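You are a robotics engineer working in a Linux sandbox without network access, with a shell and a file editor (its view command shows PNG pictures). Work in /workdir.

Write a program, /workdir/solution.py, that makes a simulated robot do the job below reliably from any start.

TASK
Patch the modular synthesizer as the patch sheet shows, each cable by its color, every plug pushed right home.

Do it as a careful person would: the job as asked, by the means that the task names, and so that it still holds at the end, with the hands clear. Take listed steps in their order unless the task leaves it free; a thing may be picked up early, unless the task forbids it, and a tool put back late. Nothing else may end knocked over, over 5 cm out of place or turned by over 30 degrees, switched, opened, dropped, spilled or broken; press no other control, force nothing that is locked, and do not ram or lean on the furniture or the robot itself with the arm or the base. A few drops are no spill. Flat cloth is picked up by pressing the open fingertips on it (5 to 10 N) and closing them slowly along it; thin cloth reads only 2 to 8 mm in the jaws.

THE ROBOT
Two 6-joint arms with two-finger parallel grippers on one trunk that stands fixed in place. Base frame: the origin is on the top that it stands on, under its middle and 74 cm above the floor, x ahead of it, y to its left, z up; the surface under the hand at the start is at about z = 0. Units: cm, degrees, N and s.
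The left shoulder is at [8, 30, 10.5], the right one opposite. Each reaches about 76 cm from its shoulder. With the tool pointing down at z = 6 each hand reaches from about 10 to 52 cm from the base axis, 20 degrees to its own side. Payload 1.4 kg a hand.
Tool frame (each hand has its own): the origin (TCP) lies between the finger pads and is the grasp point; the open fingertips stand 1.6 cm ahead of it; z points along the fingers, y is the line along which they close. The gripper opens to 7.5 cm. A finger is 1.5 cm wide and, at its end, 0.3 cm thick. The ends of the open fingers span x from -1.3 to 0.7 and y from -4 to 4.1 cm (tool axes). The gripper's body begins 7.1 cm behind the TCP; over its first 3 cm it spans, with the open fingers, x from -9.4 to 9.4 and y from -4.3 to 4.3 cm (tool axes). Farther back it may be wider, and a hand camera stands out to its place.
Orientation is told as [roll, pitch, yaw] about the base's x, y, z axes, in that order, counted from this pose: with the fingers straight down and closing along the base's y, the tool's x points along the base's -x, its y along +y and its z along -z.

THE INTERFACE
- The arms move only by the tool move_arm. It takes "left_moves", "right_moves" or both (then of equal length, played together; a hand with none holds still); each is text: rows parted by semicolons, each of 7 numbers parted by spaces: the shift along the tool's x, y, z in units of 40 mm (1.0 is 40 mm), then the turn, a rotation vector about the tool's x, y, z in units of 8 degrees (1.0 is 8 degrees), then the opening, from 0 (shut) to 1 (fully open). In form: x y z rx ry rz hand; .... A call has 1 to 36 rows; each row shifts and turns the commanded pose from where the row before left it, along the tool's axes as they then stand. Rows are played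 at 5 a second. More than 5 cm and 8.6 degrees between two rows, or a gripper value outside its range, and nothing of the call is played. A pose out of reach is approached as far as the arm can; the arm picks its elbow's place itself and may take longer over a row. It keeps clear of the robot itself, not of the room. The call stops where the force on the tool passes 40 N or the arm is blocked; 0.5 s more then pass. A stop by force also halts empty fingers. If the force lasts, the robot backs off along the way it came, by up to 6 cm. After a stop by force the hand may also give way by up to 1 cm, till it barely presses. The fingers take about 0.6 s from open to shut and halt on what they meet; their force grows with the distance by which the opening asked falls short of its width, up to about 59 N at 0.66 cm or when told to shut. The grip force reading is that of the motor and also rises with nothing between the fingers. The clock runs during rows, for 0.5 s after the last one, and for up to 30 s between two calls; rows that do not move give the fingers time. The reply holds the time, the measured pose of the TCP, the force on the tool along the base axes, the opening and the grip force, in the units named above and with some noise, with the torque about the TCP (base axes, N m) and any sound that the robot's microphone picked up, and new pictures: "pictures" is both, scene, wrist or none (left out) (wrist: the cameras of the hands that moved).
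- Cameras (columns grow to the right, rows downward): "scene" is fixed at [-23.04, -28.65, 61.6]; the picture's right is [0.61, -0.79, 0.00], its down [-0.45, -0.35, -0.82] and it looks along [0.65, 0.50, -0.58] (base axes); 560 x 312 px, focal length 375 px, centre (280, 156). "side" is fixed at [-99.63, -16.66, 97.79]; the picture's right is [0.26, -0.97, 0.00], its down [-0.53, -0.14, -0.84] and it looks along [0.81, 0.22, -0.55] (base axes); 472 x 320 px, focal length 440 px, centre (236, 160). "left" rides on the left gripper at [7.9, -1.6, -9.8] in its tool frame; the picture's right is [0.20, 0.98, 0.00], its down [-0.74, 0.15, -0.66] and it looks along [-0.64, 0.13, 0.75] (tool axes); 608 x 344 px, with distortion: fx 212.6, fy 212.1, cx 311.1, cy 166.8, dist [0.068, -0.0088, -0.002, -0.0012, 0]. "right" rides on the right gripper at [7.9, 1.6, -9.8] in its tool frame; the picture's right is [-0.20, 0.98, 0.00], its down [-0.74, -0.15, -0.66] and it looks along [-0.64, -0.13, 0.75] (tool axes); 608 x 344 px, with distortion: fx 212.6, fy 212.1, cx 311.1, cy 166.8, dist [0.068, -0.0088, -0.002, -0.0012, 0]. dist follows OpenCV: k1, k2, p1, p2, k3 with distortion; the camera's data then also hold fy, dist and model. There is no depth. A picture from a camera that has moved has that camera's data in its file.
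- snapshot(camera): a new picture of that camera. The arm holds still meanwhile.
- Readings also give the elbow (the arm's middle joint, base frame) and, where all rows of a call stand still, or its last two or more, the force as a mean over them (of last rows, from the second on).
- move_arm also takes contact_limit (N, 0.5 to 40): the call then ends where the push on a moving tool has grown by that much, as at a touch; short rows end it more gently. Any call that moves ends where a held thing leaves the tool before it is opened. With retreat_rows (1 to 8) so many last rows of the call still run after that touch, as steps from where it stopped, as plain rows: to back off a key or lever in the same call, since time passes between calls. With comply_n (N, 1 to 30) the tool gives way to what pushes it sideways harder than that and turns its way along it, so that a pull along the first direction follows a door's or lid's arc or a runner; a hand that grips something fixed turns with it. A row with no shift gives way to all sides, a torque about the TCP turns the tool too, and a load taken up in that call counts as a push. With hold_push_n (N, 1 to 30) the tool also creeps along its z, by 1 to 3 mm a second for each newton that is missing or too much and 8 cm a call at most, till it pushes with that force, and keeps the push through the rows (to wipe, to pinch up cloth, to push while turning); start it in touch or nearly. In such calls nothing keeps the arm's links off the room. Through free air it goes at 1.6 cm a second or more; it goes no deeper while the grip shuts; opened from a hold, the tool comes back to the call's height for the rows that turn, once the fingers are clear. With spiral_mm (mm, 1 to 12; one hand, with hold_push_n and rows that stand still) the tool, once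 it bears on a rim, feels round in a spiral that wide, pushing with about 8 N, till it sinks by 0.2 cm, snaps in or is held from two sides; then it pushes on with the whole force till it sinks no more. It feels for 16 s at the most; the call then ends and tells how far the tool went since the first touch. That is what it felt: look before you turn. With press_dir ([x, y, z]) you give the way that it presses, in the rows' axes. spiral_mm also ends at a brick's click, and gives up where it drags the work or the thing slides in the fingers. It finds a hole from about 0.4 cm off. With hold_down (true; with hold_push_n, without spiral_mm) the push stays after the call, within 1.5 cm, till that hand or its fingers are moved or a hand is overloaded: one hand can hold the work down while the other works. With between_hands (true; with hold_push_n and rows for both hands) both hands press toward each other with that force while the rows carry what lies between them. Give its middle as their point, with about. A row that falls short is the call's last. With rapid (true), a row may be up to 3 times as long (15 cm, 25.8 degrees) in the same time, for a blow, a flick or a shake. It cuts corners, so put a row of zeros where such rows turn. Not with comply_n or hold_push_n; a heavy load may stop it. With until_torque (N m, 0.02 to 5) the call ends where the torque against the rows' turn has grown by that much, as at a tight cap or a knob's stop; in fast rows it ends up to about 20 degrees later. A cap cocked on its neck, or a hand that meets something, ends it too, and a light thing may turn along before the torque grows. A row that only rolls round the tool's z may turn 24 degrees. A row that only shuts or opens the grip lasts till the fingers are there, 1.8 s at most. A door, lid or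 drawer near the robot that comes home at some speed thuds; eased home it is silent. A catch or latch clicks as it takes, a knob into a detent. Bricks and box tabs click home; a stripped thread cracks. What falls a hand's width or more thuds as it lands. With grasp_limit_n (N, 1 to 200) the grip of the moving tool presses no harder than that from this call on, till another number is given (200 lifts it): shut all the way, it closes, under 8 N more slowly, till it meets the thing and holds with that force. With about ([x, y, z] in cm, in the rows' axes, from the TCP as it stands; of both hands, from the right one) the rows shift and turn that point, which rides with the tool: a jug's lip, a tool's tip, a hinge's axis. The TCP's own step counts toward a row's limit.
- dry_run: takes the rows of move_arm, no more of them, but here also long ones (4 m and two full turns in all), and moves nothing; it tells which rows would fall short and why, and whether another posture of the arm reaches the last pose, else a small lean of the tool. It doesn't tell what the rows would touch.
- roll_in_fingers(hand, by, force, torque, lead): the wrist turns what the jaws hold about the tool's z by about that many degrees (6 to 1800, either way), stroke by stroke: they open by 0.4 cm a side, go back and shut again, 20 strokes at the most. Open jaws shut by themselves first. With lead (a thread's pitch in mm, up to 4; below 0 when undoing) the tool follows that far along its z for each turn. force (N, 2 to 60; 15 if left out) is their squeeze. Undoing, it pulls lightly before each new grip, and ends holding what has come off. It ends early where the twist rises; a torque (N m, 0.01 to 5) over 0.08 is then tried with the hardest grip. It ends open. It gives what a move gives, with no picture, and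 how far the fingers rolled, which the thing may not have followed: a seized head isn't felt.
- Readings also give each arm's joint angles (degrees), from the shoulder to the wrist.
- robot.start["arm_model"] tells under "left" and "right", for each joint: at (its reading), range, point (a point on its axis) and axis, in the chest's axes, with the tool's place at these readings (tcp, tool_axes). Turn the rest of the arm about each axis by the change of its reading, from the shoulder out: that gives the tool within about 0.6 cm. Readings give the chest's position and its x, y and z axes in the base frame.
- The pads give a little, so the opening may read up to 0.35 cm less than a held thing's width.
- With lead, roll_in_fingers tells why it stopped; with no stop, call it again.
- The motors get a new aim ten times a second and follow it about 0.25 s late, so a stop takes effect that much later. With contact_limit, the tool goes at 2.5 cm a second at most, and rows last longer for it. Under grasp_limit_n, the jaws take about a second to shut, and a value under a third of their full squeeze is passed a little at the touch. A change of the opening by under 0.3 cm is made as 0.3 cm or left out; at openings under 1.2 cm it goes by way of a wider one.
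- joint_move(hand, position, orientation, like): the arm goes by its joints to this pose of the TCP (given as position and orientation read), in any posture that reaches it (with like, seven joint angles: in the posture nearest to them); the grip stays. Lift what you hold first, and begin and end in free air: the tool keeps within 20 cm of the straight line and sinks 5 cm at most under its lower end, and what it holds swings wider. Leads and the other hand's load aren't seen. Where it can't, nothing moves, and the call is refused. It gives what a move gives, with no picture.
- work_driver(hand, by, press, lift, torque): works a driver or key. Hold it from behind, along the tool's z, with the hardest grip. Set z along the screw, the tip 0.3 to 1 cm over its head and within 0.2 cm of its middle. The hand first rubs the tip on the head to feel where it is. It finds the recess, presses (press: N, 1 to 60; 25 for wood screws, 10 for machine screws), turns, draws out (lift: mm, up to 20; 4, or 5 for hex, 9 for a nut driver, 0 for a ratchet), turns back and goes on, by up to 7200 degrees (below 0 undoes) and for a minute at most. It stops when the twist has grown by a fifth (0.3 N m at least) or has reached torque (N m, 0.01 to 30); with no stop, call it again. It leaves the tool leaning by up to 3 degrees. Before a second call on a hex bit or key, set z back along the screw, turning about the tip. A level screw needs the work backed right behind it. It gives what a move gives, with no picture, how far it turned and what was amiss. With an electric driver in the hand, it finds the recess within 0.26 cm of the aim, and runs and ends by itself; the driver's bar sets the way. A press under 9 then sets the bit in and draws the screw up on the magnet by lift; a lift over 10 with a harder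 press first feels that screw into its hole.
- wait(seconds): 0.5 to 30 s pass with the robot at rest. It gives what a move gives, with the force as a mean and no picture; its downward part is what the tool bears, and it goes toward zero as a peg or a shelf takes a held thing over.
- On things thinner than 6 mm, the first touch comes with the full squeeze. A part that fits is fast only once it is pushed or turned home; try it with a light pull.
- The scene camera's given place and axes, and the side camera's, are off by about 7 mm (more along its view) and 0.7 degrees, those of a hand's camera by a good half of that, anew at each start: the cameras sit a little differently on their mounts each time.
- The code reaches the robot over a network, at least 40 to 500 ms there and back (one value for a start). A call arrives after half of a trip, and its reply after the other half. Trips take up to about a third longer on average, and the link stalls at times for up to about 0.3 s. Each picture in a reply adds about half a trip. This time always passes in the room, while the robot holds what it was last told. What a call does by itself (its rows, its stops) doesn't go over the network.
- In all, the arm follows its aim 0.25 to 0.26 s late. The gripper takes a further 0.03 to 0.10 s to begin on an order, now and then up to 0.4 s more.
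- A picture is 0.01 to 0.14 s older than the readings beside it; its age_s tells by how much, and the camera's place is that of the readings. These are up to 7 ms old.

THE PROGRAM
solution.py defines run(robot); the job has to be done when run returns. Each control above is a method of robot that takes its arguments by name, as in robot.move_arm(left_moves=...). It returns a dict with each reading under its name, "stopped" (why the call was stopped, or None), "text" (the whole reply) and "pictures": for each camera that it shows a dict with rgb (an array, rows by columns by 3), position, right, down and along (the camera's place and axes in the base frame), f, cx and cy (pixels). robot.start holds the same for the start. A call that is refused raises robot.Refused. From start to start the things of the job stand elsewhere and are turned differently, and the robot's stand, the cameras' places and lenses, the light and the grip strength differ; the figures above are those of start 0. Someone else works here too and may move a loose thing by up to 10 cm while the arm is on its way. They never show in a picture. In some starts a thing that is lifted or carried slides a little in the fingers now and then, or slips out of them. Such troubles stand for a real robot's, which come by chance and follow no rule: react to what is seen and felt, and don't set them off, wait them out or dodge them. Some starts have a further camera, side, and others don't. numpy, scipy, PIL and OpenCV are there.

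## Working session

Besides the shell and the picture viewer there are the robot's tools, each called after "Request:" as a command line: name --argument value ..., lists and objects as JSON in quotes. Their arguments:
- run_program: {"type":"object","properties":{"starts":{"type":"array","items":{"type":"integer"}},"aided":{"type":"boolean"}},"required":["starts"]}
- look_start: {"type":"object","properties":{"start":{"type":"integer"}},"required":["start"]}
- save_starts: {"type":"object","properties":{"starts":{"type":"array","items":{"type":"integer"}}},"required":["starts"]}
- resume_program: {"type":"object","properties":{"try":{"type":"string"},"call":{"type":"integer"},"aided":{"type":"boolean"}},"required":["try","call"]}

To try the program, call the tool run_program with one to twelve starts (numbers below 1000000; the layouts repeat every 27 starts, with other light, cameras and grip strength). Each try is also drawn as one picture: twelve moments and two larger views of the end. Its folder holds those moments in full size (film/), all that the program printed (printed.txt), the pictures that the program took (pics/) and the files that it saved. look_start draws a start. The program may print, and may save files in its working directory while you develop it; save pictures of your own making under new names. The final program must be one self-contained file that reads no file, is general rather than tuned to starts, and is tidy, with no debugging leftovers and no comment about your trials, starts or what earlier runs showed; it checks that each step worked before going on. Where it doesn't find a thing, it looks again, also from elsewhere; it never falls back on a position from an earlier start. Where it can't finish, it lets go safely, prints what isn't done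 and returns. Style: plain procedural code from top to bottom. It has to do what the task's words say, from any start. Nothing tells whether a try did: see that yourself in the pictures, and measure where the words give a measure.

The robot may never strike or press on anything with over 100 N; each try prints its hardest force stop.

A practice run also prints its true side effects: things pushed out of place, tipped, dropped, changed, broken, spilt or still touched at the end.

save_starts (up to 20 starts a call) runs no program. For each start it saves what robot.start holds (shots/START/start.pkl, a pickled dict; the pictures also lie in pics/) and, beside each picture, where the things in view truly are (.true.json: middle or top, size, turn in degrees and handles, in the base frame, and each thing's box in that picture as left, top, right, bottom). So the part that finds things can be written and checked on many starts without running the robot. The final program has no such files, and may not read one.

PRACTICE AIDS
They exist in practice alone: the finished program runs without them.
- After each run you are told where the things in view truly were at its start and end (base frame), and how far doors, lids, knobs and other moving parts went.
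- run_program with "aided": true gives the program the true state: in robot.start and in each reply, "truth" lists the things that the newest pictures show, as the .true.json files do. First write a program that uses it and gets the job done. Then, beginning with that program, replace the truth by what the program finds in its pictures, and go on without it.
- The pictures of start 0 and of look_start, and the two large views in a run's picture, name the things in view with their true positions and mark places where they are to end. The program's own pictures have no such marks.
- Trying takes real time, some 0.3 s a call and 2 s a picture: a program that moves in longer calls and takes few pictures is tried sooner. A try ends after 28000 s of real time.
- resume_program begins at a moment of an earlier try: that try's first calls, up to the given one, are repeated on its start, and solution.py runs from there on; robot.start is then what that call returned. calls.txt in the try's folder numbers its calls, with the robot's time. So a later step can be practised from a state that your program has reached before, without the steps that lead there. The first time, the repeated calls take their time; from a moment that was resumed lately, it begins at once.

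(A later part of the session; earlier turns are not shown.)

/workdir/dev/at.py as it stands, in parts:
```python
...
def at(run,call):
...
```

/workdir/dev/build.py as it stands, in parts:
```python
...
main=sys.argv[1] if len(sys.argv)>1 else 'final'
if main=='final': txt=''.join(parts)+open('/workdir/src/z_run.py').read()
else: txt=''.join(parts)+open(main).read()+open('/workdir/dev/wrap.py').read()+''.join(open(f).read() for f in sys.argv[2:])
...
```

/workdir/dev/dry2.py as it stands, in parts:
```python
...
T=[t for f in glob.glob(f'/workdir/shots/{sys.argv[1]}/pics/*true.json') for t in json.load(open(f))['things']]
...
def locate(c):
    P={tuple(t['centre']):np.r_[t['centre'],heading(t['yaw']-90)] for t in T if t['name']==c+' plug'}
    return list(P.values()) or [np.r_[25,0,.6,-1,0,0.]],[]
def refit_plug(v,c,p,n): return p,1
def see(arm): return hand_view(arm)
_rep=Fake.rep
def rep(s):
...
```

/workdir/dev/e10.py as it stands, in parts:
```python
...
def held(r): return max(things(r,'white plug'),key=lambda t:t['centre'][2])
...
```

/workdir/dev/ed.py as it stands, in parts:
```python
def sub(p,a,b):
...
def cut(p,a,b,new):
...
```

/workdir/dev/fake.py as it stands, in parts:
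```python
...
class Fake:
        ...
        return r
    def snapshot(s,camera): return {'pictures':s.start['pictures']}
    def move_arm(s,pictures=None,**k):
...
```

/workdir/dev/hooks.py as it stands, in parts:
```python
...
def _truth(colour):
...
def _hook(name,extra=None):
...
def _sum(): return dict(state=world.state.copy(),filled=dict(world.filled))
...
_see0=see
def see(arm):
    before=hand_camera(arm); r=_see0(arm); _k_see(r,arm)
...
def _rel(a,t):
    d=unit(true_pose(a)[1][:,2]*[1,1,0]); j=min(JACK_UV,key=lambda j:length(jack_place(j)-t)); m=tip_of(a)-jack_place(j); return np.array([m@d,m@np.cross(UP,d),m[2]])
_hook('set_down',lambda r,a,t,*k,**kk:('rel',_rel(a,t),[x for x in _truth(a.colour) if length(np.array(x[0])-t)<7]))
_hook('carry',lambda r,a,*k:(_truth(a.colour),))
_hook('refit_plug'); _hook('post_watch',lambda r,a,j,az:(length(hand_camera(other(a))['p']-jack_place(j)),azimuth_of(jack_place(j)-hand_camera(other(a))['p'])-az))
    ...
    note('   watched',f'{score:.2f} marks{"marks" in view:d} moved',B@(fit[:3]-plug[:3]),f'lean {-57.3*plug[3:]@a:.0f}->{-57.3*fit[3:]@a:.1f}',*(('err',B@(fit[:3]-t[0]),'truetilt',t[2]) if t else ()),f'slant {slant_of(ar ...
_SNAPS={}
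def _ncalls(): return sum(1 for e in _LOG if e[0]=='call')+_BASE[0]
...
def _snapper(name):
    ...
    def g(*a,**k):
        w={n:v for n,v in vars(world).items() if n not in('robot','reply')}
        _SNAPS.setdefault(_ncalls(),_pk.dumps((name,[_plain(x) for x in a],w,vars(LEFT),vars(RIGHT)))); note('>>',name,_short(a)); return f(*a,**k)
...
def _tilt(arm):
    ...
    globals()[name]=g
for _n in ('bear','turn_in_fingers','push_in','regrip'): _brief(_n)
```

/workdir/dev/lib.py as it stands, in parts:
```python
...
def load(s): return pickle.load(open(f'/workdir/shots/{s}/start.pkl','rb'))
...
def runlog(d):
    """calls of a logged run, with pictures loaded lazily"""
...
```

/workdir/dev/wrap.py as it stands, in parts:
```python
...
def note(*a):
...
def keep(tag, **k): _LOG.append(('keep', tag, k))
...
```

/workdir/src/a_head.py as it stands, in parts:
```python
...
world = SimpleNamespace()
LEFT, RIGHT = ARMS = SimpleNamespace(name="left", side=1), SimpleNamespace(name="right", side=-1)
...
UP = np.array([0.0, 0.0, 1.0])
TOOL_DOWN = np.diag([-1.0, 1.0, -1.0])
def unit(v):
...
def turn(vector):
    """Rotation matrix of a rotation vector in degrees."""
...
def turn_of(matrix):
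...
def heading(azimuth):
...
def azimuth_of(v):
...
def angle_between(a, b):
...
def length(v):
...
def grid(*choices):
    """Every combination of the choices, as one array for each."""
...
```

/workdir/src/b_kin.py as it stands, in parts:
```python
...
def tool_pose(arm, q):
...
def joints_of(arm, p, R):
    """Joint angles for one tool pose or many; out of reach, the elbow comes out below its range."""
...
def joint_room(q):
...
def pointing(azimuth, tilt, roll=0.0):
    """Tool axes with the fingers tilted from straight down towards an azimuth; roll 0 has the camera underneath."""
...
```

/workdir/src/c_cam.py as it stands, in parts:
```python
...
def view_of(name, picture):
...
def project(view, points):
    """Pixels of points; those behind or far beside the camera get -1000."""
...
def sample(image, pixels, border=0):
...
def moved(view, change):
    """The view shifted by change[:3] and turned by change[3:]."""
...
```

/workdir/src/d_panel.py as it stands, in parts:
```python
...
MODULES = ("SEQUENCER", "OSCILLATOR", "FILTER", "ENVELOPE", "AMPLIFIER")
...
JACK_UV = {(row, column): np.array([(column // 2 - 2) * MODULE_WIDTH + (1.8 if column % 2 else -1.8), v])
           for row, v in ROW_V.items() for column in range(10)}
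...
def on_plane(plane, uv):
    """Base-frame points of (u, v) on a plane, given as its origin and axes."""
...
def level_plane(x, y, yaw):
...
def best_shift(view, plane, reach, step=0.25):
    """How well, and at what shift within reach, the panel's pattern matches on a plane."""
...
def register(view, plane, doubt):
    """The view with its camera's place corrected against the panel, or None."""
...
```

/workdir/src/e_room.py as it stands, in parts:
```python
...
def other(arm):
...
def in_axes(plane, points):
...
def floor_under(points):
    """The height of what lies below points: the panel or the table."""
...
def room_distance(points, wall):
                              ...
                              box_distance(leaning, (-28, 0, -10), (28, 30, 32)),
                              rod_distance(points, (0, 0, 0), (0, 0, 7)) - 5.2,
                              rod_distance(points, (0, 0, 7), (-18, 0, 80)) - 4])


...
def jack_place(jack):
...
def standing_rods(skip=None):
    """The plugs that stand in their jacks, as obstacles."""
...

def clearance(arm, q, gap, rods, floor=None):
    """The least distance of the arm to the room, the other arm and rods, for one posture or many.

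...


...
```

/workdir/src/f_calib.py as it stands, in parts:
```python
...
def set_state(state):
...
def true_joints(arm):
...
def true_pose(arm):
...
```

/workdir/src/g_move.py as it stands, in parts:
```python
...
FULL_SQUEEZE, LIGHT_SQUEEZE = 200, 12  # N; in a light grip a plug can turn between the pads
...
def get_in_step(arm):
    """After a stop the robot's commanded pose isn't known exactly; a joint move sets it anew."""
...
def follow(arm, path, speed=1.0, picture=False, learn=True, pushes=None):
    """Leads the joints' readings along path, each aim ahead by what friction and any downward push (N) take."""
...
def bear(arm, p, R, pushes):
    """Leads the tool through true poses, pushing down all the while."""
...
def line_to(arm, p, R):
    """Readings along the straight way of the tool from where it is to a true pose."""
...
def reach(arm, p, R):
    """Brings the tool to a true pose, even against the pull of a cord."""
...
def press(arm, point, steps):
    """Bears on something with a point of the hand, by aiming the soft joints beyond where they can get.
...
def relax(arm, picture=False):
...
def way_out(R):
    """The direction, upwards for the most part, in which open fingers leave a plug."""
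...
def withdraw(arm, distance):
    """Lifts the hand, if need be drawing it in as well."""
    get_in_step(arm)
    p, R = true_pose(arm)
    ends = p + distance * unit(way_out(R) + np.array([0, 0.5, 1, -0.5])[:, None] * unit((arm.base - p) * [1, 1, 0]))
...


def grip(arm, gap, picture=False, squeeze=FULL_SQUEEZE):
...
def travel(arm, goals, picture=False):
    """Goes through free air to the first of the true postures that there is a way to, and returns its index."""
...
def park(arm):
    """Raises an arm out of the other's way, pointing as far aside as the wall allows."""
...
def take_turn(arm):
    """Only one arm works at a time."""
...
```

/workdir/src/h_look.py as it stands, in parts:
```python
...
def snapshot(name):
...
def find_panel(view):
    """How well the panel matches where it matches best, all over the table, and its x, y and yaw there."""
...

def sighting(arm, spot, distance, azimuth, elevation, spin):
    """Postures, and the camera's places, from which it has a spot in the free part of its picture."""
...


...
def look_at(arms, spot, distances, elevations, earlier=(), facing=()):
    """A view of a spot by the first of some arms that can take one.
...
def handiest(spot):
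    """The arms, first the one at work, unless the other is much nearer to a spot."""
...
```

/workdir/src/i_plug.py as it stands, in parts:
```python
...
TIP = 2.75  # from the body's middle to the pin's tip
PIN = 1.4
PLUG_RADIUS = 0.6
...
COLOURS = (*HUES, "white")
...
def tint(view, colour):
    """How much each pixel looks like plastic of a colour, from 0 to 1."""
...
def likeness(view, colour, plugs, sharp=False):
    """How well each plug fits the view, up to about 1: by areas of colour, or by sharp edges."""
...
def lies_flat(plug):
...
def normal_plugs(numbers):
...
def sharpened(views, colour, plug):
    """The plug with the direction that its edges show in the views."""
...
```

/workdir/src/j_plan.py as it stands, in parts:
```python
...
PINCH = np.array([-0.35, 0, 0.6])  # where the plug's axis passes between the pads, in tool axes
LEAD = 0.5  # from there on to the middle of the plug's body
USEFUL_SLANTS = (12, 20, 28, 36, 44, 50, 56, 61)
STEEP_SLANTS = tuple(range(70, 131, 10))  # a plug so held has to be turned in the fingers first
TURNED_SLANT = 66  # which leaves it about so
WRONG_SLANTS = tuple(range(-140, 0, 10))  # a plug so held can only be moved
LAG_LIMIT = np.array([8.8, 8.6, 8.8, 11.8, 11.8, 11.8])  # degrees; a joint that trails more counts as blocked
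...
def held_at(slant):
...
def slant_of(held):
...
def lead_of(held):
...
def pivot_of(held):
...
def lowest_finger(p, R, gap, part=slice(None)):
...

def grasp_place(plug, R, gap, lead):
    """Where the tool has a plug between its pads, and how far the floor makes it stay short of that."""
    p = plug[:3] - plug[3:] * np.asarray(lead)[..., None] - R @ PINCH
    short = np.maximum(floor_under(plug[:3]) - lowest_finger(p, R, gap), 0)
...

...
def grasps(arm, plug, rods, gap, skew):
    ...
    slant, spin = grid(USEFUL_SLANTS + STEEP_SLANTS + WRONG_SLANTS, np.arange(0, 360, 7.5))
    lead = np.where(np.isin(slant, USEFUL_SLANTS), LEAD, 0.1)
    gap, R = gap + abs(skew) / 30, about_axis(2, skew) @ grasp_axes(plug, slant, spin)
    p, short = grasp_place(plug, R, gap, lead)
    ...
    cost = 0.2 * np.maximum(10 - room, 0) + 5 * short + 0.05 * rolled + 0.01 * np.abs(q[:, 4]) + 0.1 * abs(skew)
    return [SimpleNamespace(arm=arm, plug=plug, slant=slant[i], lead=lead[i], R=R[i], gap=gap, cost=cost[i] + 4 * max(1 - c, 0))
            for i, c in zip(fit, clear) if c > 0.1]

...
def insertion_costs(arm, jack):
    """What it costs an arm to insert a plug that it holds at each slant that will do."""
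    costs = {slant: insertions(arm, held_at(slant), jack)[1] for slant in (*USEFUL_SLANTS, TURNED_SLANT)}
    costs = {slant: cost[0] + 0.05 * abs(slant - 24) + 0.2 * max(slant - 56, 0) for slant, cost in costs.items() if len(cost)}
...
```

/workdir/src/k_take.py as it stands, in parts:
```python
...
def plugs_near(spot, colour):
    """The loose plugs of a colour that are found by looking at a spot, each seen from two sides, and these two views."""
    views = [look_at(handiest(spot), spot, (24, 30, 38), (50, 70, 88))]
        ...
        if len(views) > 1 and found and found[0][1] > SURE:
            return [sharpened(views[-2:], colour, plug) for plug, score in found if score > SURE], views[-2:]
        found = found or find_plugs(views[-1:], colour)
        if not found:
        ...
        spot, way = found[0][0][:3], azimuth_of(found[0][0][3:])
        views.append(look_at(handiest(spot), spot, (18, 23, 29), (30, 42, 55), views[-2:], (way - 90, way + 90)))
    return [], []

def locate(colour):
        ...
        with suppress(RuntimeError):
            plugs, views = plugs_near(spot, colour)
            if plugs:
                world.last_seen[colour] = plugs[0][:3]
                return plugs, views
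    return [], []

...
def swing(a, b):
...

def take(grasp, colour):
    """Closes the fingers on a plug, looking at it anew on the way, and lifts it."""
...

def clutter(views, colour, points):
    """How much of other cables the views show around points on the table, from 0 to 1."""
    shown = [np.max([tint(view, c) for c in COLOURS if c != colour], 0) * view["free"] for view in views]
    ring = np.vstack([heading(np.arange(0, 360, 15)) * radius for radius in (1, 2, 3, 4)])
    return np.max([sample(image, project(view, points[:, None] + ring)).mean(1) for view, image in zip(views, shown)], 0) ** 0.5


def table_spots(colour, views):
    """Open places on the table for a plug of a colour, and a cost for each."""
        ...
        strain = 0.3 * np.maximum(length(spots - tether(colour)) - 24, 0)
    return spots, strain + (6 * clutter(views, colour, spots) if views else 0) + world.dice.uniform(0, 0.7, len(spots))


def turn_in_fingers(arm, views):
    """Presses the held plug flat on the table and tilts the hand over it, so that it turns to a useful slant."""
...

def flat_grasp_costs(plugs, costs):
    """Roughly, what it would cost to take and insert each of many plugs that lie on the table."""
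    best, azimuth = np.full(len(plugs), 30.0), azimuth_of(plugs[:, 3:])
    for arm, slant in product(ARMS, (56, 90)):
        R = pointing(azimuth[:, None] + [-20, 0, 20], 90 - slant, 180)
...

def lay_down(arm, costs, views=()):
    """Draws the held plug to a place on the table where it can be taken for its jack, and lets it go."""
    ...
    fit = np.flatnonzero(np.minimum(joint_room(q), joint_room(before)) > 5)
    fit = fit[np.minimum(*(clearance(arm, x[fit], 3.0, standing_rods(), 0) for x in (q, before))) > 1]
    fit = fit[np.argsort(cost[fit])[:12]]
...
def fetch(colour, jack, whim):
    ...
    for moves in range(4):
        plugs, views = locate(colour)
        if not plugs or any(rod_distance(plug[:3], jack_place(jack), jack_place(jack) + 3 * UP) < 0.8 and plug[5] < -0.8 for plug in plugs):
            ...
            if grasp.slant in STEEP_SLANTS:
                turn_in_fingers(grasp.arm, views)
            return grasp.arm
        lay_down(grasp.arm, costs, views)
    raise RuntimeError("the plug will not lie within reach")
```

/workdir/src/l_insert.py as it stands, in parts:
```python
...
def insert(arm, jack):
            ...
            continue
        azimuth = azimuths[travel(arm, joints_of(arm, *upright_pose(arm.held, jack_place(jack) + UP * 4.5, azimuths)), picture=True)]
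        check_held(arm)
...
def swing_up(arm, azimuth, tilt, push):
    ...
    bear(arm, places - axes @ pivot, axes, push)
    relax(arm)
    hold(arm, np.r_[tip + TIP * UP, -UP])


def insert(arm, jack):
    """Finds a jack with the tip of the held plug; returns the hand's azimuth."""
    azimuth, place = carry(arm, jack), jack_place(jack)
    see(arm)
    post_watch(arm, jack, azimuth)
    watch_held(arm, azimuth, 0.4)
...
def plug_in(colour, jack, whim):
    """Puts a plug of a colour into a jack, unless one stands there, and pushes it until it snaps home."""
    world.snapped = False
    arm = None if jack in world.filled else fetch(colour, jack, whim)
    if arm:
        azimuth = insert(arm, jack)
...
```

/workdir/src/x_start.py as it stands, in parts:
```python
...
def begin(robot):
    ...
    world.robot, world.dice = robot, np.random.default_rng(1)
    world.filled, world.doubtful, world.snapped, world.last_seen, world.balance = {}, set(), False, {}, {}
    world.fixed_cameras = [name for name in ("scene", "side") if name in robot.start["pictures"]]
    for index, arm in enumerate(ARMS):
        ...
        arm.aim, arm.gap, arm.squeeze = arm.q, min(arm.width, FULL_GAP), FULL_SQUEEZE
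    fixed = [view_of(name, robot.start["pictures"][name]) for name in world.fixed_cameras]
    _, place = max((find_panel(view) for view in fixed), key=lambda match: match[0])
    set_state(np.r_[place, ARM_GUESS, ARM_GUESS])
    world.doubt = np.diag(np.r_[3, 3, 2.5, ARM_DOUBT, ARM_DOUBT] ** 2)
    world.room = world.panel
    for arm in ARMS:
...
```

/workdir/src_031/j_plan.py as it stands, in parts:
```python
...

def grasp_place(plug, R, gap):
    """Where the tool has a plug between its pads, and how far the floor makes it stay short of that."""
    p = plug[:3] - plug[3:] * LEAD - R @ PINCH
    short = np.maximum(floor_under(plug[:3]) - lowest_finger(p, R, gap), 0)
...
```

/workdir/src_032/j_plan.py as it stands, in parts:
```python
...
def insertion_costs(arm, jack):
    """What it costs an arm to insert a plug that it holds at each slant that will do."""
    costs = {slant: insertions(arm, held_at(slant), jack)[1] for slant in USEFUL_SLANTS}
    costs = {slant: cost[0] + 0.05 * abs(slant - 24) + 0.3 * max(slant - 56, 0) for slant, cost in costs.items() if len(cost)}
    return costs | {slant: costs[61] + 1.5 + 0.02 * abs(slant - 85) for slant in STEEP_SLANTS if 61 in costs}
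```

```bash
cd /workdir/dev && python3 - <<'EOF'
from ed import *
# --- taking
cut('k_take.py','def take(grasp','def clutter','''def close_on(arm, plug, grounded):
    """Shuts the fingers on a plug, which grounded fingertips pick up from what it lies on, and checks the grip."""
    p, R = true_pose(arm)
    arm.held = None
    grip(arm, 0, picture=True)
    if not 0.85 < arm.width < 1.35:
        raise RuntimeError("the fingers did not close on the plug's body")
    lifted = grounded * (lowest_finger(p, R, 1.1, slice(4)) - floor_under(plug[:3]))
    arm.held, arm.taken_as = normal_plugs(np.r_[(plug[:3] + lifted * UP - p) @ R, plug[3:] @ R] * [1, 0, 1, 1, 0, 1]), R
    check_held(arm)
    if slant_of(arm.held) > 0 and not -0.7 < lead_of(arm.held) < 1.45:
        arm.held = None
        raise RuntimeError("the grip is too near an end of the plug")
    withdraw(arm, 4)


def take(grasp, colour):
    """Brings the fingers around a plug, looking at it anew on the way, and lifts it."""
    arm, plug, R, gap = grasp.arm, grasp.plug, grasp.R, grasp.gap
    take_turn(arm)
    arm.gap, arm.colour = gap, colour
    travel(arm, [joints_of(arm, grasp_place(plug, R, gap)[0] + 5 * way_out(R), R)], picture=True)
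    for off in (2.2, 0):
        view = see(arm)
        refit, score = refit_plug(view, colour, plug, UP if lies_flat(plug) else unit(plug[:3] - view["p"]))
        if score < 0.3:
            raise RuntimeError("the plug is not where it was")
        plug, R = refit, swing(plug[3:], refit[3:]) @ R
        place, short = grasp_place(plug, R, gap)
        if off or short:
            follow(arm, line_to(arm, place + off * way_out(R), R), speed=0.3, picture=off > 0)
        else:
            reach(arm, place, R)
    grounded = lies_flat(plug) and short > 0
    if grounded:
        press(arm, true_pose(arm)[0], [(0.3, 0, 0.7), (0.6, 0, 0.7), (0.6, 0, 0.7)])
    close_on(arm, plug, grounded)


''')
sub('k_take.py','def clutter(views, colour, points):','def clutter(colour, points):')
sub('k_take.py','"""How much of other cables the views show around points on the table, from 0 to 1."""','"""How much of other cables the last search showed around points on the table, from 0 to 1."""')
sub('k_take.py','''    shown = [np.max([tint(view, c) for c in COLOURS if c != colour], 0) * view["free"] for view in views]
    ring = np.vstack([heading(np.arange(0, 360, 15)) * radius for radius in (1, 2, 3, 4)])
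    return np.max([sample(image, project(view, points[:, None] + ring)).mean(1) for view, image in zip(views, shown)], 0) ** 0.5
''','''    ring, most = np.vstack([heading(np.arange(0, 360, 15)) * radius for radius in (1, 2, 3, 4)]), 0
    for view in world.search_views:
        shown = np.max([tint(view, c) for c in COLOURS if c != colour], 0) * view["free"]
        most = np.maximum(most, sample(shown, project(view, points[:, None] + ring)).mean(1) ** 0.5)
    return most
''')
sub('k_take.py','def table_spots(colour, views):','def table_spots(colour):')
sub('k_take.py','(6 * clutter(views, colour, spots) if views else 0)','6 * clutter(colour, spots)')
cut('k_take.py','def turn_in_fingers','def flat_grasp_costs','''def take_anew(arm):
    """Sets the held plug flat on the table, tilts the hand over it and takes it again, at a useful slant."""
    plug, (spots, cost) = held_plug(arm), table_spots(arm.colour)
    lead, pivot = lead_of(arm.held), pivot_of(arm.held)
    index, azimuth = grid(range(len(spots)), np.arange(0, 360, 15))
    spots, cost = spots[index.astype(int)], cost[index.astype(int)]
    tilts = np.linspace(90 - min(angle_between(arm.held[3:], UP), 130), 90 - FLAT_SLANT, 13)
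    R = pointing(azimuth[:, None], tilts, 180)
    p = spots[:, None] - R @ pivot
    p[..., 2] -= lowest_finger(p, R, 1.1)
    q = joints_of(arm, p[:, ::6], R[:, ::6])
    cost += 0.08 * length(spots - plug[:3]) + 0.2 * np.maximum(12 - joint_room(q).min(1), 0) + 0.02 * np.abs(q[:, -1, 4])
    cost += 0.02 * angle_between(heading(azimuth), arm.taken_as @ arm.held[3:] * [1, 1, 0])
    fit = np.flatnonzero(joint_room(q).min(1) > 5)
    fit = fit[np.argsort(cost[fit])[:1500]]
    fit = fit[clearance(arm, q[fit], 1.6, cord_rods(), 0).min(1) > 1.5][:12]
    best = fit[travel(arm, joints_of(arm, p[fit, 0] + 3 * UP, R[fit, 0]), picture=True)]
    see(arm)
    follow(arm, line_to(arm, p[best, 0] + 0.3 * UP, R[best, 0]), speed=0.3)
    grip(arm, 0, squeeze=LIGHT_SQUEEZE)
    rows = [0, 0, *range(len(tilts)), -1, -1]
    bear(arm, p[best, rows] - 0.2 * UP, R[best, rows], 3)
    (p, R), way = true_pose(arm), heading(azimuth[best])
    world.last_seen[arm.colour] = spots[best]
    grip(arm, 1.7)
    close_on(arm, np.r_[(p + R @ pivot + lead * way)[:2], PLUG_RADIUS, way], True)


''')
sub('k_take.py','for arm, slant in product(ARMS, (56, 90)):','for arm, slant in product(ARMS, (FLAT_SLANT, 90)):')
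sub('k_take.py','def lay_down(arm, costs, views=()):','def lay_down(arm, costs):')
sub('k_take.py','table_spots(colour, views)','table_spots(colour)')
sub('k_take.py','clearance(arm, x[fit], 3.0, standing_rods(), 0)','clearance(arm, x[fit], 3.0, cord_rods(), 0)')
sub('k_take.py','plugs, views = locate(colour)','plugs = locate(colour)')
sub('k_take.py','turn_in_fingers(grasp.arm, views)','take_anew(grasp.arm)')
sub('k_take.py','lay_down(grasp.arm, costs, views)','lay_down(grasp.arm, costs)')
sub('k_take.py','each seen from two sides, and these two views."""','each seen from two sides."""')
sub('k_take.py','''            return [sharpened(views[-2:], colour, plug) for plug, score in found if score > SURE], views[-2:]
''','''            world.search_views = views[-2:]
            return [sharpened(views[-2:], colour, plug) for plug, score in found if score > SURE]
''')
sub('k_take.py','''(way - 90, way + 90)))
    return [], []''','''(way - 90, way + 90)))
    return []''')
sub('k_take.py','plugs, views = plugs_near(spot, colour)','plugs = plugs_near(spot, colour)')
sub('k_take.py','''                return plugs, views
    return [], []''','''                return plugs
    return []''')
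# --- planning
sub('j_plan.py','''USEFUL_SLANTS = (12, 20, 28, 36, 44, 50, 56, 61)
STEEP_SLANTS = tuple(range(70, 131, 10))  # a plug so held has to be turned in the fingers first
TURNED_SLANT = 66  # which leaves it about so
''','''FLAT_SLANT = 56  # the least with which a plug can be taken that lies flat on the table
USEFUL_SLANTS = (12, 20, 28, 36, 44, 50, FLAT_SLANT, 61)
STEEP_SLANTS = tuple(range(70, 131, 10))  # a plug so held has to be set down and taken anew
''')
sub('j_plan.py','def grasp_place(plug, R, gap, lead):','def grasp_place(plug, R, gap):')
sub('j_plan.py','plug[3:] * np.asarray(lead)[..., None] - R @ PINCH','plug[3:] * LEAD - R @ PINCH')
sub('j_plan.py','''    lead = np.where(np.isin(slant, USEFUL_SLANTS), LEAD, 0.1)
''','')
sub('j_plan.py','grasp_place(plug, R, gap, lead)','grasp_place(plug, R, gap)')
sub('j_plan.py','''    return [SimpleNamespace(arm=arm, plug=plug, slant=slant[i], lead=lead[i], R=R[i], gap=gap, cost=cost[i] + 4 * max(1 - c, 0))
            for i, c in zip(fit, clear) if c > 0.1]''','''    cost[fit] += 4 * np.maximum(1 - clear, 0) + 2 * np.clip(-clearance(arm, q[fit], gap, cord_rods(), floor_under(plug[:3])), 0, 3)
    return [SimpleNamespace(arm=arm, plug=plug, slant=slant[i], R=R[i], gap=gap, cost=cost[i]) for i in fit[clear > 0.1]]''')
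cut('j_plan.py','    costs = {slant: insertions(arm, held_at',None,'''    costs = {slant: insertions(arm, held_at(slant), jack)[1] for slant in USEFUL_SLANTS}
    costs = {slant: cost[0] + 0.05 * abs(slant - 30) + 0.2 * max(slant - FLAT_SLANT, 0) for slant, cost in costs.items() if len(cost)}
    return costs | {slant: costs[FLAT_SLANT] + 3 + 0.02 * abs(slant - 85) for slant in STEEP_SLANTS if FLAT_SLANT in costs}


''')
sub('e_room.py','''def clearance(arm, q, gap, rods, floor=None):''','''def cord_rods():
    """The standing plugs with the cords that rise from them, which could catch in the back of the hand."""
    return [(start, end + UP * 6, 2.5) for start, end, _ in standing_rods()]


def clearance(arm, q, gap, rods, floor=None):''')
# --- pushing
sub('l_insert.py','''    relax(arm)
    grip(arm, 2.6)
    arm.held = None
''','''    relax(arm)
    if not world.snapped and arm.held is not None:
        miss = tip_of(arm) - place
        if length(miss[:2]) > 1.2 or not 0.4 < -miss[2] < 1.5:
            del world.filled[jack]
            raise RuntimeError("the plug is not in the jack")
    grip(arm, 2.6)
    arm.held = None
''')
sub('x_start.py','''    world.filled, world.doubtful, world.snapped, world.last_seen, world.balance = {}, set(), False, {}, {}
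''','''    world.filled, world.doubtful, world.snapped = {}, set(), False
    world.last_seen, world.search_views, world.balance = {}, [], {}
''')
s=open('hooks.py').read()
a=s.index("_hook('carry'"); b=s.index("_SNAPS={}")
s=s[:a]+'''_hook('refit_plug'); _hook('find_jack'); _hook('track_panel'); _hook('close_on',lambda r,a,*k:(a.held,a.width,_tilt(a)))
_size0,_adjusted0,_LASTFIT=size_up,adjusted,[0,0,0,0]
def adjusted(view,*a):
    r=_adjusted0(view,*a); _LASTFIT[:]=r,view,a[1],a[2]
    if len(a[2])==3 and view['name']!=_HOLDER[0].name if _HOLDER[0] else False: _sized(_HOLDER[0])
    return r
_HOLDER=[None]
def size_up(arm,*a):
    _HOLDER[0]=arm
    try: return _size0(arm,*a)
    except RuntimeError as e: note('size_up RAISED',e); raise
    finally: _HOLDER[0]=None
def _sized(arm):
    (fit,score),view,plug,changes=_LASTFIT; T=_truth(arm.colour); t=min(T,key=lambda t:length(np.array(t[0])-fit[:3])) if T else None; p,R=true_pose(arm)
    keep('watched',n=_ncalls(),view={k:view[k] for k in('name','p','R','lens')},own=np.packbits(view['free']),pose=(p,R),width=arm.width,plug=plug,changes=changes,fit=fit,score=score,truth=t,colour=arm.colour,arm=arm.name,balance=dict(world.balance),**_sum())
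    face=np.cross(plug[3:],R[:,1]); d=fit[:3]-plug[:3]
    note('   watched',f'{score:.2f} slant {slant_of(np.r_[0,0,0,plug[3:]@R]):.0f}->{slant_of(np.r_[0,0,0,fit[3:]@R]):.1f} along {d@plug[3:]:.2f} face {d@face:.2f} tilt {angle_between(fit[3:],-UP):.0f}/{t[2] if t else 0}')
'''+s[b:]
s=s.replace("('bear','turn_in_fingers','push_in','regrip')","('bear','take_anew','push_in','regrip')")
s=s.replace("for n,v in vars(world).items() if n not in('robot','reply')}","for n,v in vars(world).items() if n not in('robot','reply')}; w['search_views']=[]")
s=s.replace("'rel',_rel(a,t),","'rel',_rel(a,t),_tilt(a).split(' ht')[0],")
open('hooks.py','w').write(s)
s=open('dry2.py').read()
s=s.replace("or [np.r_[25,0,.6,-1,0,0.]],[]","or [np.r_[25,0,.6,-1,0,0.]]").replace("def see(arm)","def adjusted(v,c,p,ch): return p,1\ndef see(arm)")
s=s.replace("_rep=Fake.rep","_fj=find_jack\ndef find_jack(*a): _fj(*a); return world.dice.random()<.8\n_rep=Fake.rep")
open('dry2.py','w').write(s)
EOF
cat > t40.py <<'EOF'
"""feasibility of the show over layouts"""
exec(open('/workdir/dev/lib.py').read())
out=[]
for s in range(int(sys.argv[1]),27,int(sys.argv[2])):
    begin(Fake(load(s)))
    for arm in ARMS: park(arm); arm.width=2.6
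    row=[]
    for jack in (('out',0),('in',4),('in',9)):
        for arm in ARMS:
            for slant in (56,):
                arm.held=held_at(slant); arm.colour='red'; arm.width=1.1
                if not len(insertions(arm,arm.held,jack)[0]): row.append('   -   '); continue
                t=time.time()
                try:
                    q,look=showing_postures(arm,jack); p,R=tool_pose(arm,q); pc,Rc=tool_pose(other(arm),look); cam=pc+Rc@other(arm).mount[0]
                    l=in_axes(world.panel,p); row.append(f'{l[0]-JACK_UV[jack][0]:3.0f}/{90-angle_between(cam-p,UP):2.0f}/{time.time()-t:.1f}')
                except RuntimeError: row.append('NONE')
            arm.held=None; arm.width=2.6
    print(s,np.round(world.state[:3]),*row)
EOF
python3 t40.py 0 2
```

```text
0 [  43.   11. -135.]   7/26/0.1    -     -0/26/0.0   0/26/0.0 -21/26/0.0   0/36/0.0
2 [ 39. -21. -84.]  -1/26/0.0   1/36/0.0  -8/26/0.0 -13/26/0.0    -      7/ 8/0.0
4 [  39.   10. -141.]   7/26/0.1    -     -7/26/0.0   7/26/0.0   6/ 9/0.0 -14/26/0.0
6 [ 47. -18. -45.]  -0/26/0.0  14/26/0.0    -     -0/26/0.0    -    -21/26/0.1
8 [ 46. -12. -99.]  -1/26/0.1   1/26/0.1  -1/26/0.1   1/26/0.0    -    -13/26/0.0
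10 [ 46. -27. -90.]  -1/26/0.1   1/26/0.1    -     -6/26/0.0    -     -0/ 8/0.1
12 [ 45. -10. -48.]  -0/26/0.0   1/36/0.0  -1/26/0.0   0/26/0.0    -     -7/26/0.1
14 [ 50. -17. -42.]  -0/26/0.0   7/26/0.0    -     -0/26/0.0    -    -21/26/0.0
16 [ 46. -17. -45.]  -0/36/0.0  21/26/0.0    -     -0/26/0.0    -    -14/26/0.0
18 [ 48.  -6. -90.]  -1/26/0.1   1/26/0.1  -1/26/0.1   1/26/0.1    -      1/26/0.1
20 [ 50. -27. -87.]  -1/26/0.1   1/26/0.1    -      0/26/0.1    -    -14/26/0.1
22 [ 43.  -9. -45.]  -1/26/0.0  -6/26/0.0  -0/26/0.0   7/26/0.0    -     -7/26/0.1
24 [  39.   13. -132.]   7/26/0.1    -     -7/26/0.0   0/26/0.0   6/ 9/0.0   0/36/0.0
26 [ 46. -11. -45.]  -0/26/0.0  -6/26/0.0  -1/26/0.0   0/26/0.0    -    -14/26/0.1
```

```bash
cd /workdir/dev && python3 - <<'EOF'
exec(open('/workdir/dev/lib.py').read())
L=runlog('035_start6'); n=0; last=None
for e in L[1:]:
    if e[0]=='call':
        n+=1; r=e[3]
        if 554<=n<=625 and 'clock' in r:
            k=e[2] if isinstance(e[2],dict) else {}
            g=float(k['right_moves'].split()[-1])*7.5 if k.get('right_moves') else None
            s=(None if g is None else round(g,1),round(r['right_grip_width'],1))
            if g is not None and s!=last: print(n,s,r['right_grip_force'],[round(x) for x in r['right_contact_force']],r.get('heard'),end=' | '); last=s
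EOF
```

```text
554 (2.6, 2.5) 0.1 [-1, -2, -12] None | 580 (2.0, 2.4) 22.2 [-8, -8, 13] None | 582 (2.6, 2.9) 17.4 [0, -2, 2] None | 588 (2.6, 2.8) 16.0 [-16, -10, -13] None | 604 (0.0, 2.3) 50.5 [0, 0, 0] None | 607 (2.6, 2.9) 20.0 [-2, 0, -2] None | 617 (2.6, 2.8) 15.0 [-4, -1, 10] None | 619 (2.6, 2.9) 15.4 [0, 1, 1] None | 620 (2.6, 2.8) 13.9 [0, -2, 2] None | 
```

```bash
cd /workdir/dev && python3 - <<'EOF'
exec(open('/workdir/dev/at.py').read())
for k in (536,538):
    e=at('035_start6',k); p,R=true_pose(RIGHT)
    for j in world.filled: print(k,j,(jack_place(j)+UP*3.5-p)@R)
    print(in_axes(world.panel,p+R@[-9.3,0,-5.5]), clearance(RIGHT,true_joints(RIGHT),3.8,standing_rods(),0))
L=runlog('035_start6'); n=0
for e in L[1:]:
    if e[0]=='call':
        n+=1; r=e[3]
        if n in (543,544,548,550) :
            p=np.array(r['right_position']); R=Rotation.from_euler('xyz',r['right_orientation'],degrees=True).as_matrix()@TOOL_DOWN
            print(n,[(t['name'][:3],((np.array(t['centre'])-p)@R).round(1).tolist()) for t in r['truth'] if 'plug' in t['name'] and t['name'][0] in 'yrg' or 'synth' in t['name']])
EOF
```

```text
536 ('out', 0) [-11.3   -3.55  -4.19]
536 ('in', 2) [-19.24  -0.43  -4.84]
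536 ('out', 2) [-18.88  -4.29  -4.38]
536 ('in', 4) [-26.82  -1.16  -5.03]
536 ('out', 1) [-14.88  -3.9   -4.28]
[-19.34  -0.72   4.47] 1.0505390167236328
538 ('out', 0) [-11.25  -3.68  -6.15]
538 ('in', 2) [-19.21  -0.61  -6.86]
538 ('out', 2) [-18.83  -4.46  -6.33]
538 ('in', 4) [-26.78  -1.39  -7.05]
538 ('out', 1) [-14.83  -4.05  -6.24]
[-19.37  -0.85   2.44] 0.5707103610038757
543 [('yel', [-7.1, -3.8, -0.4]), ('yel', [-8.0, -12.3, -0.2]), ('red', [-5.6, -19.4, -1.5]), ('red', [-4.6, -11.0, -1.6]), ('gre', [-7.8, 5.0, 8.8]), ('gre', [-5.9, -7.2, -0.9]), ('mod', [-4.1, -21.3, 1.1])]
544 [('yel', [-4.4, -5.4, -2.8]), ('yel', [3.1, -8.6, -6.0]), ('red', [10.5, -8.1, -7.6]), ('red', [3.2, -5.1, -4.3]), ('gre', [-4.7, -17.6, 0.9]), ('gre', [-0.7, -5.4, -3.6]), ('mod', [12.9, -9.6, -5.5])]
548 [('yel', [-12.6, -5.0, -4.3]), ('yel', [-19.4, -9.9, -6.6]), ('red', [-22.8, -16.5, -8.1]), ('red', [-16.1, -11.7, -5.8]), ('gre', [-15.2, 2.9, 4.2]), ('gre', [-14.2, -8.2, -5.0]), ('mod', [-24.7, -18.0, -5.7])]
550 [('yel', [-11.1, -7.1, -2.5]), ('yel', [-18.3, -11.5, -4.4]), ('red', [-21.9, -17.6, -7.3]), ('red', [-14.8, -13.2, -5.3]), ('gre', [-4.2, -5.3, 4.7]), ('gre', [-12.9, -10.0, -3.7]), ('mod', [-23.0, -20.2, -5.2])]
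```

```bash
cd /workdir/dev && python3 - <<'EOF'
from ed import *
sub('j_plan.py','+ 2 * np.clip(-clearance(arm, q[fit], gap, cord_rods(), floor_under(plug[:3])), 0, 3)','+ 6 * np.clip(-clearance(arm, q[fit], gap, cord_rods(), floor_under(plug[:3])), 0, 1.5)')
sub('e_room.py','(0, 0, 7)) - 5.2','(0, 0, 7)) - 5.9')
sub('e_room.py','(-18, 0, 80)) - 4]','(-18, 0, 80)) - 5.5]')
sub('g_move.py','''    """Lifts the hand, if need be drawing it in as well."""
    get_in_step(arm)
''','''    """Lifts the hand, if need be drawing it in as well; not if something has caught in the jaws, which it would drag along."""
    get_in_step(arm)
    if arm.width < arm.gap - 0.6:
        grip(arm, arm.gap)
    if arm.width < arm.gap - 0.6:
        raise InterruptedError(f"something has caught in the {arm.name} hand")
''')
sub('h_look.py','''def sighting(''','''def panel_near(view, place):
    """The panel's x, y and yaw, near a guess at them, as a fixed camera has it; or None."""
    fitted = register(view, level_plane(*place), (1.5, 2.5))
    if fitted is None:
        return None
    uv, pixels = fitted["marks"]
    return least_squares(lambda guess: (project(view, on_plane(level_plane(*guess), uv)) - pixels).ravel(), place).x


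def track_panel():
    """Follows the synthesizer with a fixed camera, in case it has been moved."""
    view = snapshot(world.overseer)
    place = panel_near(view, world.overseen)
    if place is None:
        score, guess = find_panel(view)
        if score > 1.3 * best_shift(view, level_plane(*world.overseen), 2, 0.5)[0]:
            place = panel_near(view, guess)
    if place is not None and length((place - world.overseen) * [1, 1, 0.3]) > 0.6:
        set_state(world.state + np.pad(place - world.overseen, (0, len(world.state) - 3)))
        world.doubt[:3, :3] += np.diag([0.3, 0.3, 0.8]) ** 2
        world.overseen = place


def sighting(''')
sub('x_start.py','''    fixed = [view_of(name, robot.start["pictures"][name]) for name in world.fixed_cameras]
    _, place = max((find_panel(view) for view in fixed), key=lambda match: match[0])
''','''    fixed = [view_of(name, robot.start["pictures"][name]) for name in world.fixed_cameras]
    _, place, view = max(((*find_panel(view), view) for view in fixed), key=lambda match: match[0])
    closer = panel_near(view, place)
    world.overseer, world.overseen = view["name"], place if closer is None else closer
''')
sub('l_insert.py','''        azimuth = azimuths[travel(arm, joints_of(arm, *upright_pose(arm.held, jack_place(jack) + UP * 4.5''','''        track_panel()
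        azimuth = azimuths[travel(arm, joints_of(arm, *upright_pose(arm.held, jack_place(jack) + UP * 4.5''')
sub('l_insert.py','''    world.snapped = False
    arm = None if''','''    world.snapped = False
    track_panel()
    arm = None if''')
s=open('/workdir/src/l_insert.py').read()
s+='''def unseated():
    """Those of the filled jacks in which no look from any side shows a plug of their colour."""
    jacks, views = list(world.filled), []
    for _ in range(4):
        if jacks:
            spot = np.mean([jack_place(jack) for jack in jacks], 0)
            views.append(look_at(handiest(spot), spot, (26, 32), (25, 40), views, [azimuth_of(world.panel[1][:, 1])]))
            jacks = [jack for jack in jacks
                     if likeness(views[-1], world.filled[jack], np.r_[jack_place(jack) + UP * (TIP - PIN), -UP][None]) < 0.25]
    return jacks


'''
open('/workdir/src/l_insert.py','w').write(s)
open('/workdir/src/z_run.py','w').write('''def patch(wanted, undone):
    """Plugs in what is undone, and strikes off what it has done; then goes over the panel once more."""
    for _ in range(2):
        for jack in list(undone):
            if connect(wanted[jack], jack):
                undone.remove(jack)
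        with suppress(RuntimeError):
            for jack in unseated():
                del world.filled[jack]
                undone += [jack] * (jack not in undone)
        if not undone:
            return


def run(robot):
    begin(robot)
    try:
        wanted = prepare()
    except RuntimeError as trouble:
        print(f"Nothing is patched: {trouble}.")
        return
    undone = list(wanted)
    try:
        patch(wanted, undone)
        for arm in ARMS:
            with suppress(RuntimeError):
                take_turn(arm)
    except InterruptedError as trouble:
        print(f"Stopped with open jaws: {trouble}.")
    for row, column in undone:
        print(f"Not done: the {wanted[row, column]} plug in {row}put {column % 2 + 1} of the {MODULES[column // 2]}.")
''')
s=open('hooks.py').read()
s=s.replace("_hook('track_panel'); ","_hook('panel_near',lambda r,v,p:(r-p if r is not None else '',)); _hook('unseated'); ")
open('hooks.py','w').write(s)
EOF
tail -c 300 ../src/l_insert.py | head -3; grep -n "def unseated" -B4 ../src/l_insert.py; python3 - <<'EOF'
exec(open('/workdir/dev/lib.py').read())
o=[]
for s in range(0,40):
    t=time.time(); begin(Fake(load(s))); v=view_of(world.overseer,load(s)['pictures'][world.overseer]); t=time.time(); r=panel_near(v,world.overseen); o.append(world.overseer[:2]+('-' if r is None else f'{length(r-world.overseen):.2f}')+f'/{time.time()-t:.1f}')
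print(*o)
EOF
```

```text
   views.append(look_at(handiest(spot), spot, (26, 32), (25, 40), views, [azimuth_of(world.panel[1][:, 1])]))
            jacks = [jack for jack in jacks
                     if likeness(views[-1], world.filled[jack], np.r_[jack_place(jack) + UP * (TIP - PIN), -UP][None]) < 0.25]
268-                back_off(arm, jack)
269-        if world.snapped:
270-            return True
271-    return False
272:def unseated():
sc0.00/0.2 sc0.00/0.2 si0.02/0.2 sc0.03/0.2 sc0.02/0.2 sc0.00/0.2 si0.03/0.2 si0.04/0.2 si0.00/0.2 sc0.00/0.2 sc0.01/0.2 sc0.00/0.3 si0.04/0.2 si0.03/0.2 si0.00/0.2 si0.02/0.2 si0.01/0.2 sc0.00/0.2 si0.00/0.2 si0.03/0.2 si0.03/0.2 si0.00/0.2 sc0.00/0.2 sc0.00/0.2 si0.01/0.2 sc0.01/0.2 si0.00/0.2 sc0.00/0.2 si0.02/0.2 sc0.00/0.2 sc0.06/0.2 si0.00/0.2 si0.01/0.2 sc0.00/0.2 si0.01/0.2 sc0.00/0.3 si0.01/0.2 si0.01/0.2 sc0.00/0.2 si0.03/0.2
```

```bash
cd /workdir/dev && python3 - <<'EOF'
from ed import *
sub('l_insert.py','    return False\ndef unseated','    return False\n\n\ndef unseated')
open('x3.py','w').write(open('/workdir/src/z_run.py').read()+'''
_prepare0=prepare
def prepare():
    w=_prepare0(); robot=world.robot
    if not hasattr(robot,'dry_run'): return w
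    take_turn(LEFT)
    for name,start,way,RR in (('tip',[12,8,3],[-12,-8,0],pointing(-100,30,180)),('cam',[16,14,3],[-16,-14,0],pointing(-130,0,180)),('flare',[16,14,3],[-16,-14,0],pointing(-100,0,0)),('high',[14,8,25],[-19,-8,0],pointing(-95,60,0))):
        start=np.array(start,float); way=unit(way); P,A=tool_pose(LEFT.drawn,LEFT.aim); rows=[np.r_[(start-P)@A/4,turn_of(A.T@RR)/8]]+[np.r_[way@RR*0.5/4,0,0,0]]*35
        try: t=robot.dry_run(left_moves='; '.join(' '.join(f'{x:.4f}' for x in (*r,0.4)) for r in rows))['text']
        except robot.Refused as e: t=str(e)
        note('PROBE',name,t[t.find('('):][:120])
    return w
''')
EOF
cd .. && python3 dev/build.py dev/x3.py dev/hooks.py && for s in 3 13; do timeout 500 python3 dev/dry2.py $s 700 2>&1 | tail -7 | cut -c1-170; done
```

```text
2039 lines
  File "<string>", line 1945, in run
  File "<string>", line 1889, in run
  File "<string>", line 1911, in prepare
  File "<string>", line 1930, in f
AttributeError: 'Fake' object has no attribute 'dry_run'


  File "<string>", line 1945, in run
  File "<string>", line 1889, in run
  File "<string>", line 1911, in prepare
  File "<string>", line 1930, in f
AttributeError: 'Fake' object has no attribute 'dry_run'
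```

```bash
cd /workdir && sed -i 's/    def snapshot(s,camera)/    def dry_run(s,**k): return {"text":"(dry)"}\n    def snapshot(s,camera)/' dev/fake.py && for s in 3 13; do timeout 280 python3 dev/dry2.py $s 700 2>&1 | tail -7 | cut -c1-170; done; grep -c . /tmp/dry/notes.txt; grep RAISED /tmp/dry/notes.txt | sed 's/.*RAISED//' | sort | uniq -c
```

```text
  File "<string>", line 1722, in plug_in
  File "<string>", line 2013, in g
  File "<string>", line 1967, in g
  File "<string>", line 1619, in insert
NameError: name 'carry' is not defined


  File "<string>", line 1722, in plug_in
  File "<string>", line 2013, in g
  File "<string>", line 1967, in g
  File "<string>", line 1619, in insert
NameError: name 'carry' is not defined


33
```

```bash
cd /workdir && grep -n "^def \|carry" src/l_insert.py
```

```text
7:def tip_of(arm):
12:def showing_postures(arm, jack):
33:def size_up(arm, jack):
55:def set_down(arm, target, azimuth, rub):
77:def find_jack(arm, jack, azimuth):
93:def insert(arm, jack):
111:def swing_up(arm, azimuth, tilt, push):
122:def insert(arm, jack):
124:    azimuth, place = carry(arm, jack), jack_place(jack)
150:def stand_up(arm, jack, azimuth):
162:def push_in(arm, jack):
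185:def pushing_pose(arm, jack, azimuth):
190:def reach_for_standing(jack):
206:def regrip(arm, jack, azimuth):
221:def plug_in(colour, jack, whim):
242:def back_off(arm, jack):
260:def connect(colour, jack):
274:def unseated():
```

```bash
cd /workdir/dev && python3 - <<'EOF'
from ed import *
cut('l_insert.py','def swing_up','def push_in','''def stand_up(arm, jack, azimuth):
    """Works the pin into the mouth of the jack, then turns the hand up over the lightly held plug, where the arm can push harder."""
    grip(arm, 0, squeeze=LIGHT_SQUEEZE)
    p, R = true_pose(arm)
    sways = 0.2 * np.sin(np.radians(np.arange(0, 721, 45)))
    most = min(0.9 * strength(arm, true_joints(arm), p), 12)
    bear(arm, p + sways[:, None] * heading(azimuth), R, np.linspace(6, most, len(sways)))
    relax(arm)
    (p, R), plug, pivot = true_pose(arm), held_plug(arm), pivot_of(arm.held)
    turns = np.linspace(0, angle_between(R[:, 2], -UP) - pushing_slant(arm, jack, np.array([azimuth]))[0][0], 10)
    axes = np.array([turn(heading(azimuth + 90) * angle) @ R for angle in turns])
    bear(arm, p + R @ pivot - axes @ pivot, axes, 4)
    relax(arm)
    hold(arm, np.r_[held_plug(arm)[:3] - lead_of(arm.held) * (held_plug(arm)[3:] + UP), -UP])


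''')
sub('l_insert.py','''    (p, R), plug, pivot = true_pose(arm), held_plug(arm), pivot_of(arm.held)''','''    (p, R), pivot = true_pose(arm), pivot_of(arm.held)''')
sub('l_insert.py','''    hold(arm, np.r_[held_plug(arm)[:3] - lead_of(arm.held) * (held_plug(arm)[3:] + UP), -UP])''','''    p, R = true_pose(arm)
    hold(arm, np.r_[p + R @ pivot - lead_of(arm.held) * UP, -UP])''')
EOF
cd .. && python3 dev/build.py dev/x3.py dev/hooks.py && for s in 3 13; do timeout 280 python3 dev/dry2.py $s 500 2>&1 | tail -5 | cut -c1-170; done; grep -c . /tmp/dry/notes.txt; grep RAISED /tmp/dry/notes.txt | sed 's/.*RAISED//' | sort | uniq -c
```

```text
2005 lines
[643 t1308] connect [white [in 9]] -> True
[647 t1320] unseated [] -> [[out 0] [in 2] [out 2] [in 4] [out 1] [out 4]]
[648 t1328] park [right] -> None
[649 t1329] park [left] -> None

[631 t1294] connect [white [in 9]] -> True
[635 t1307] unseated [] -> [[out 0] [in 2] [out 2] [in 4] [out 1] [in 6]]
[636 t1314] park [right] -> None
[637 t1315] park [left] -> None

561
```

Request:
run_program --starts '[8,6]' --aided true

```text
start 8: the program ran to its end; ended at 3562 s after 1341 calls; force stops 0; side effects: none; picture: runs/037_start8/film.png
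truly, at the start (base frame, cm): yellow patch cable middle [53.4, 14.4, 0.3]; yellow plug middle [42.9, 18.4, 0.6], turned -104.0 degrees; yellow plug middle [42.0, 14.7, 0.6], turned -104.0 degrees; red patch cable middle [53.3, 36.3, 0.3]; red plug middle [42.4, 33.4, 0.6], turned -65.0 degrees; red plug middle [44.0, 29.9, 0.6], turned -65.0 degrees; green patch cable middle [40.8, 27.2, 0.3]; green plug middle [27.8, 27.6, 0.6], turned -69.0 degrees; green plug middle [29.1, 24.1, 0.6], turned -69.0 degrees; blue patch cable middle [35.3, -40.6, 0.3]; blue plug middle [25.0, -35.9, 0.6], turned -105.0 degrees; blue plug middle [24.0, -39.5, 0.6], turned -105.0 degrees; white patch cable middle [34.6, -29.4, 0.3]; white plug middle [27.5, -20.3, 0.6], turned -114.0 degrees; white plug middle [26.0, -23.7, 0.6], turned -114.0 degrees; modular synthesizer middle [46.6, -11.0, 3.2], turned -99.0 degrees
truly, at the end (base frame, cm): yellow patch cable middle [52.7, 2.0, 7.3]; yellow plug middle [44.9, 6.5, 6.2], turned -104.0 degrees; yellow plug middle [47.6, -1.6, 6.2], turned -98.0 degrees; red patch cable middle [44.2, -0.6, 7.6]; green patch cable middle [41.7, -7.6, 5.9]; blue patch cable middle [49.1, -15.9, 7.7]; blue plug middle [42.6, -8.6, 6.2], turned -57.0 degrees; blue plug middle [44.1, -24.2, 6.2], turned -18.0 degrees; white patch cable middle [41.2, -23.6, 6.7]; white plug middle [41.4, -16.1, 6.2], turned -38.0 degrees
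Not done: the green plug in output 2 of the SEQUENCER.
Not done: the green plug in input 1 of the ENVELOPE.
Not done: the blue plug in input 1 of the AMPLIFIER.
Not done: the white plug in output 1 of the ENVELOPE.
Not done: the white plug in input 2 of the AMPLIFIER.
cpu 130 calls 1341

start 6: the program ran to its end; ended at 3015 s after 1137 calls; force stops 0; side effects: none; picture: runs/037_start6/film.png
truly, at the start (base frame, cm): yellow patch cable middle [23.8, -10.0, 0.3]; yellow plug middle [14.7, -13.8, 0.6], turned -82.0 degrees; yellow plug middle [15.3, -17.6, 0.6], turned -82.0 degrees; red patch cable middle [10.5, -2.2, 0.3]; red plug middle [3.6, -10.4, 0.6], turned -44.0 degrees; red plug middle [6.4, -13.0, 0.6], turned -44.0 degrees; green patch cable middle [22.9, 8.7, 0.3]; green plug middle [14.1, -0.5, 0.6], turned -35.0 degrees; green plug middle [17.2, -2.7, 0.6], turned -35.0 degrees; blue patch cable middle [51.8, -44.0, 0.3]; blue plug middle [40.8, -46.6, 0.6], turned -67.0 degrees; blue plug middle [42.3, -50.1, 0.6], turned -67.0 degrees; white patch cable middle [55.7, -37.4, 0.4]; white plug middle [45.7, -39.1, 0.6], turned -24.0 degrees; white plug middle [49.2, -40.7, 0.6], turned -24.0 degrees; patch sheet middle [59.4, -1.9, 13.3], turned -46.0 degrees
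truly, at the end (base frame, cm): yellow patch cable middle [33.0, -11.6, 6.6]; yellow plug middle [39.8, -11.7, 6.2], turned 14.0 degrees; yellow plug middle [31.7, -9.2, 6.2], turned -24.0 degrees; red patch cable middle [44.7, -10.9, 8.7]; red plug middle [45.3, -17.0, 6.2], turned -176.0 degrees; red plug middle [37.1, -14.5, 6.2], turned -46.0 degrees; green patch cable middle [40.2, -12.5, 9.7]; green plug middle [50.8, -22.3, 6.2], turned 117.0 degrees; green plug middle [34.3, -11.7, 6.2], turned -75.0 degrees; blue patch cable middle [53.2, -19.0, 11.6]; blue plug middle [42.6, -19.8, 6.2], turned -57.0 degrees; blue plug middle [56.2, -27.6, 6.2], turned -36.0 degrees; white patch cable middle [55.5, -31.9, 7.4]; white plug middle [48.0, -25.1, 6.2], turned -82.0 degrees; white plug middle [58.8, -30.1, 6.2], turned -69.0 degrees
Not done: the green plug in output 2 of the SEQUENCER.
Not done: the white plug in output 1 of the ENVELOPE.
Not done: the white plug in input 2 of the AMPLIFIER.
cpu 117 calls 1137
```

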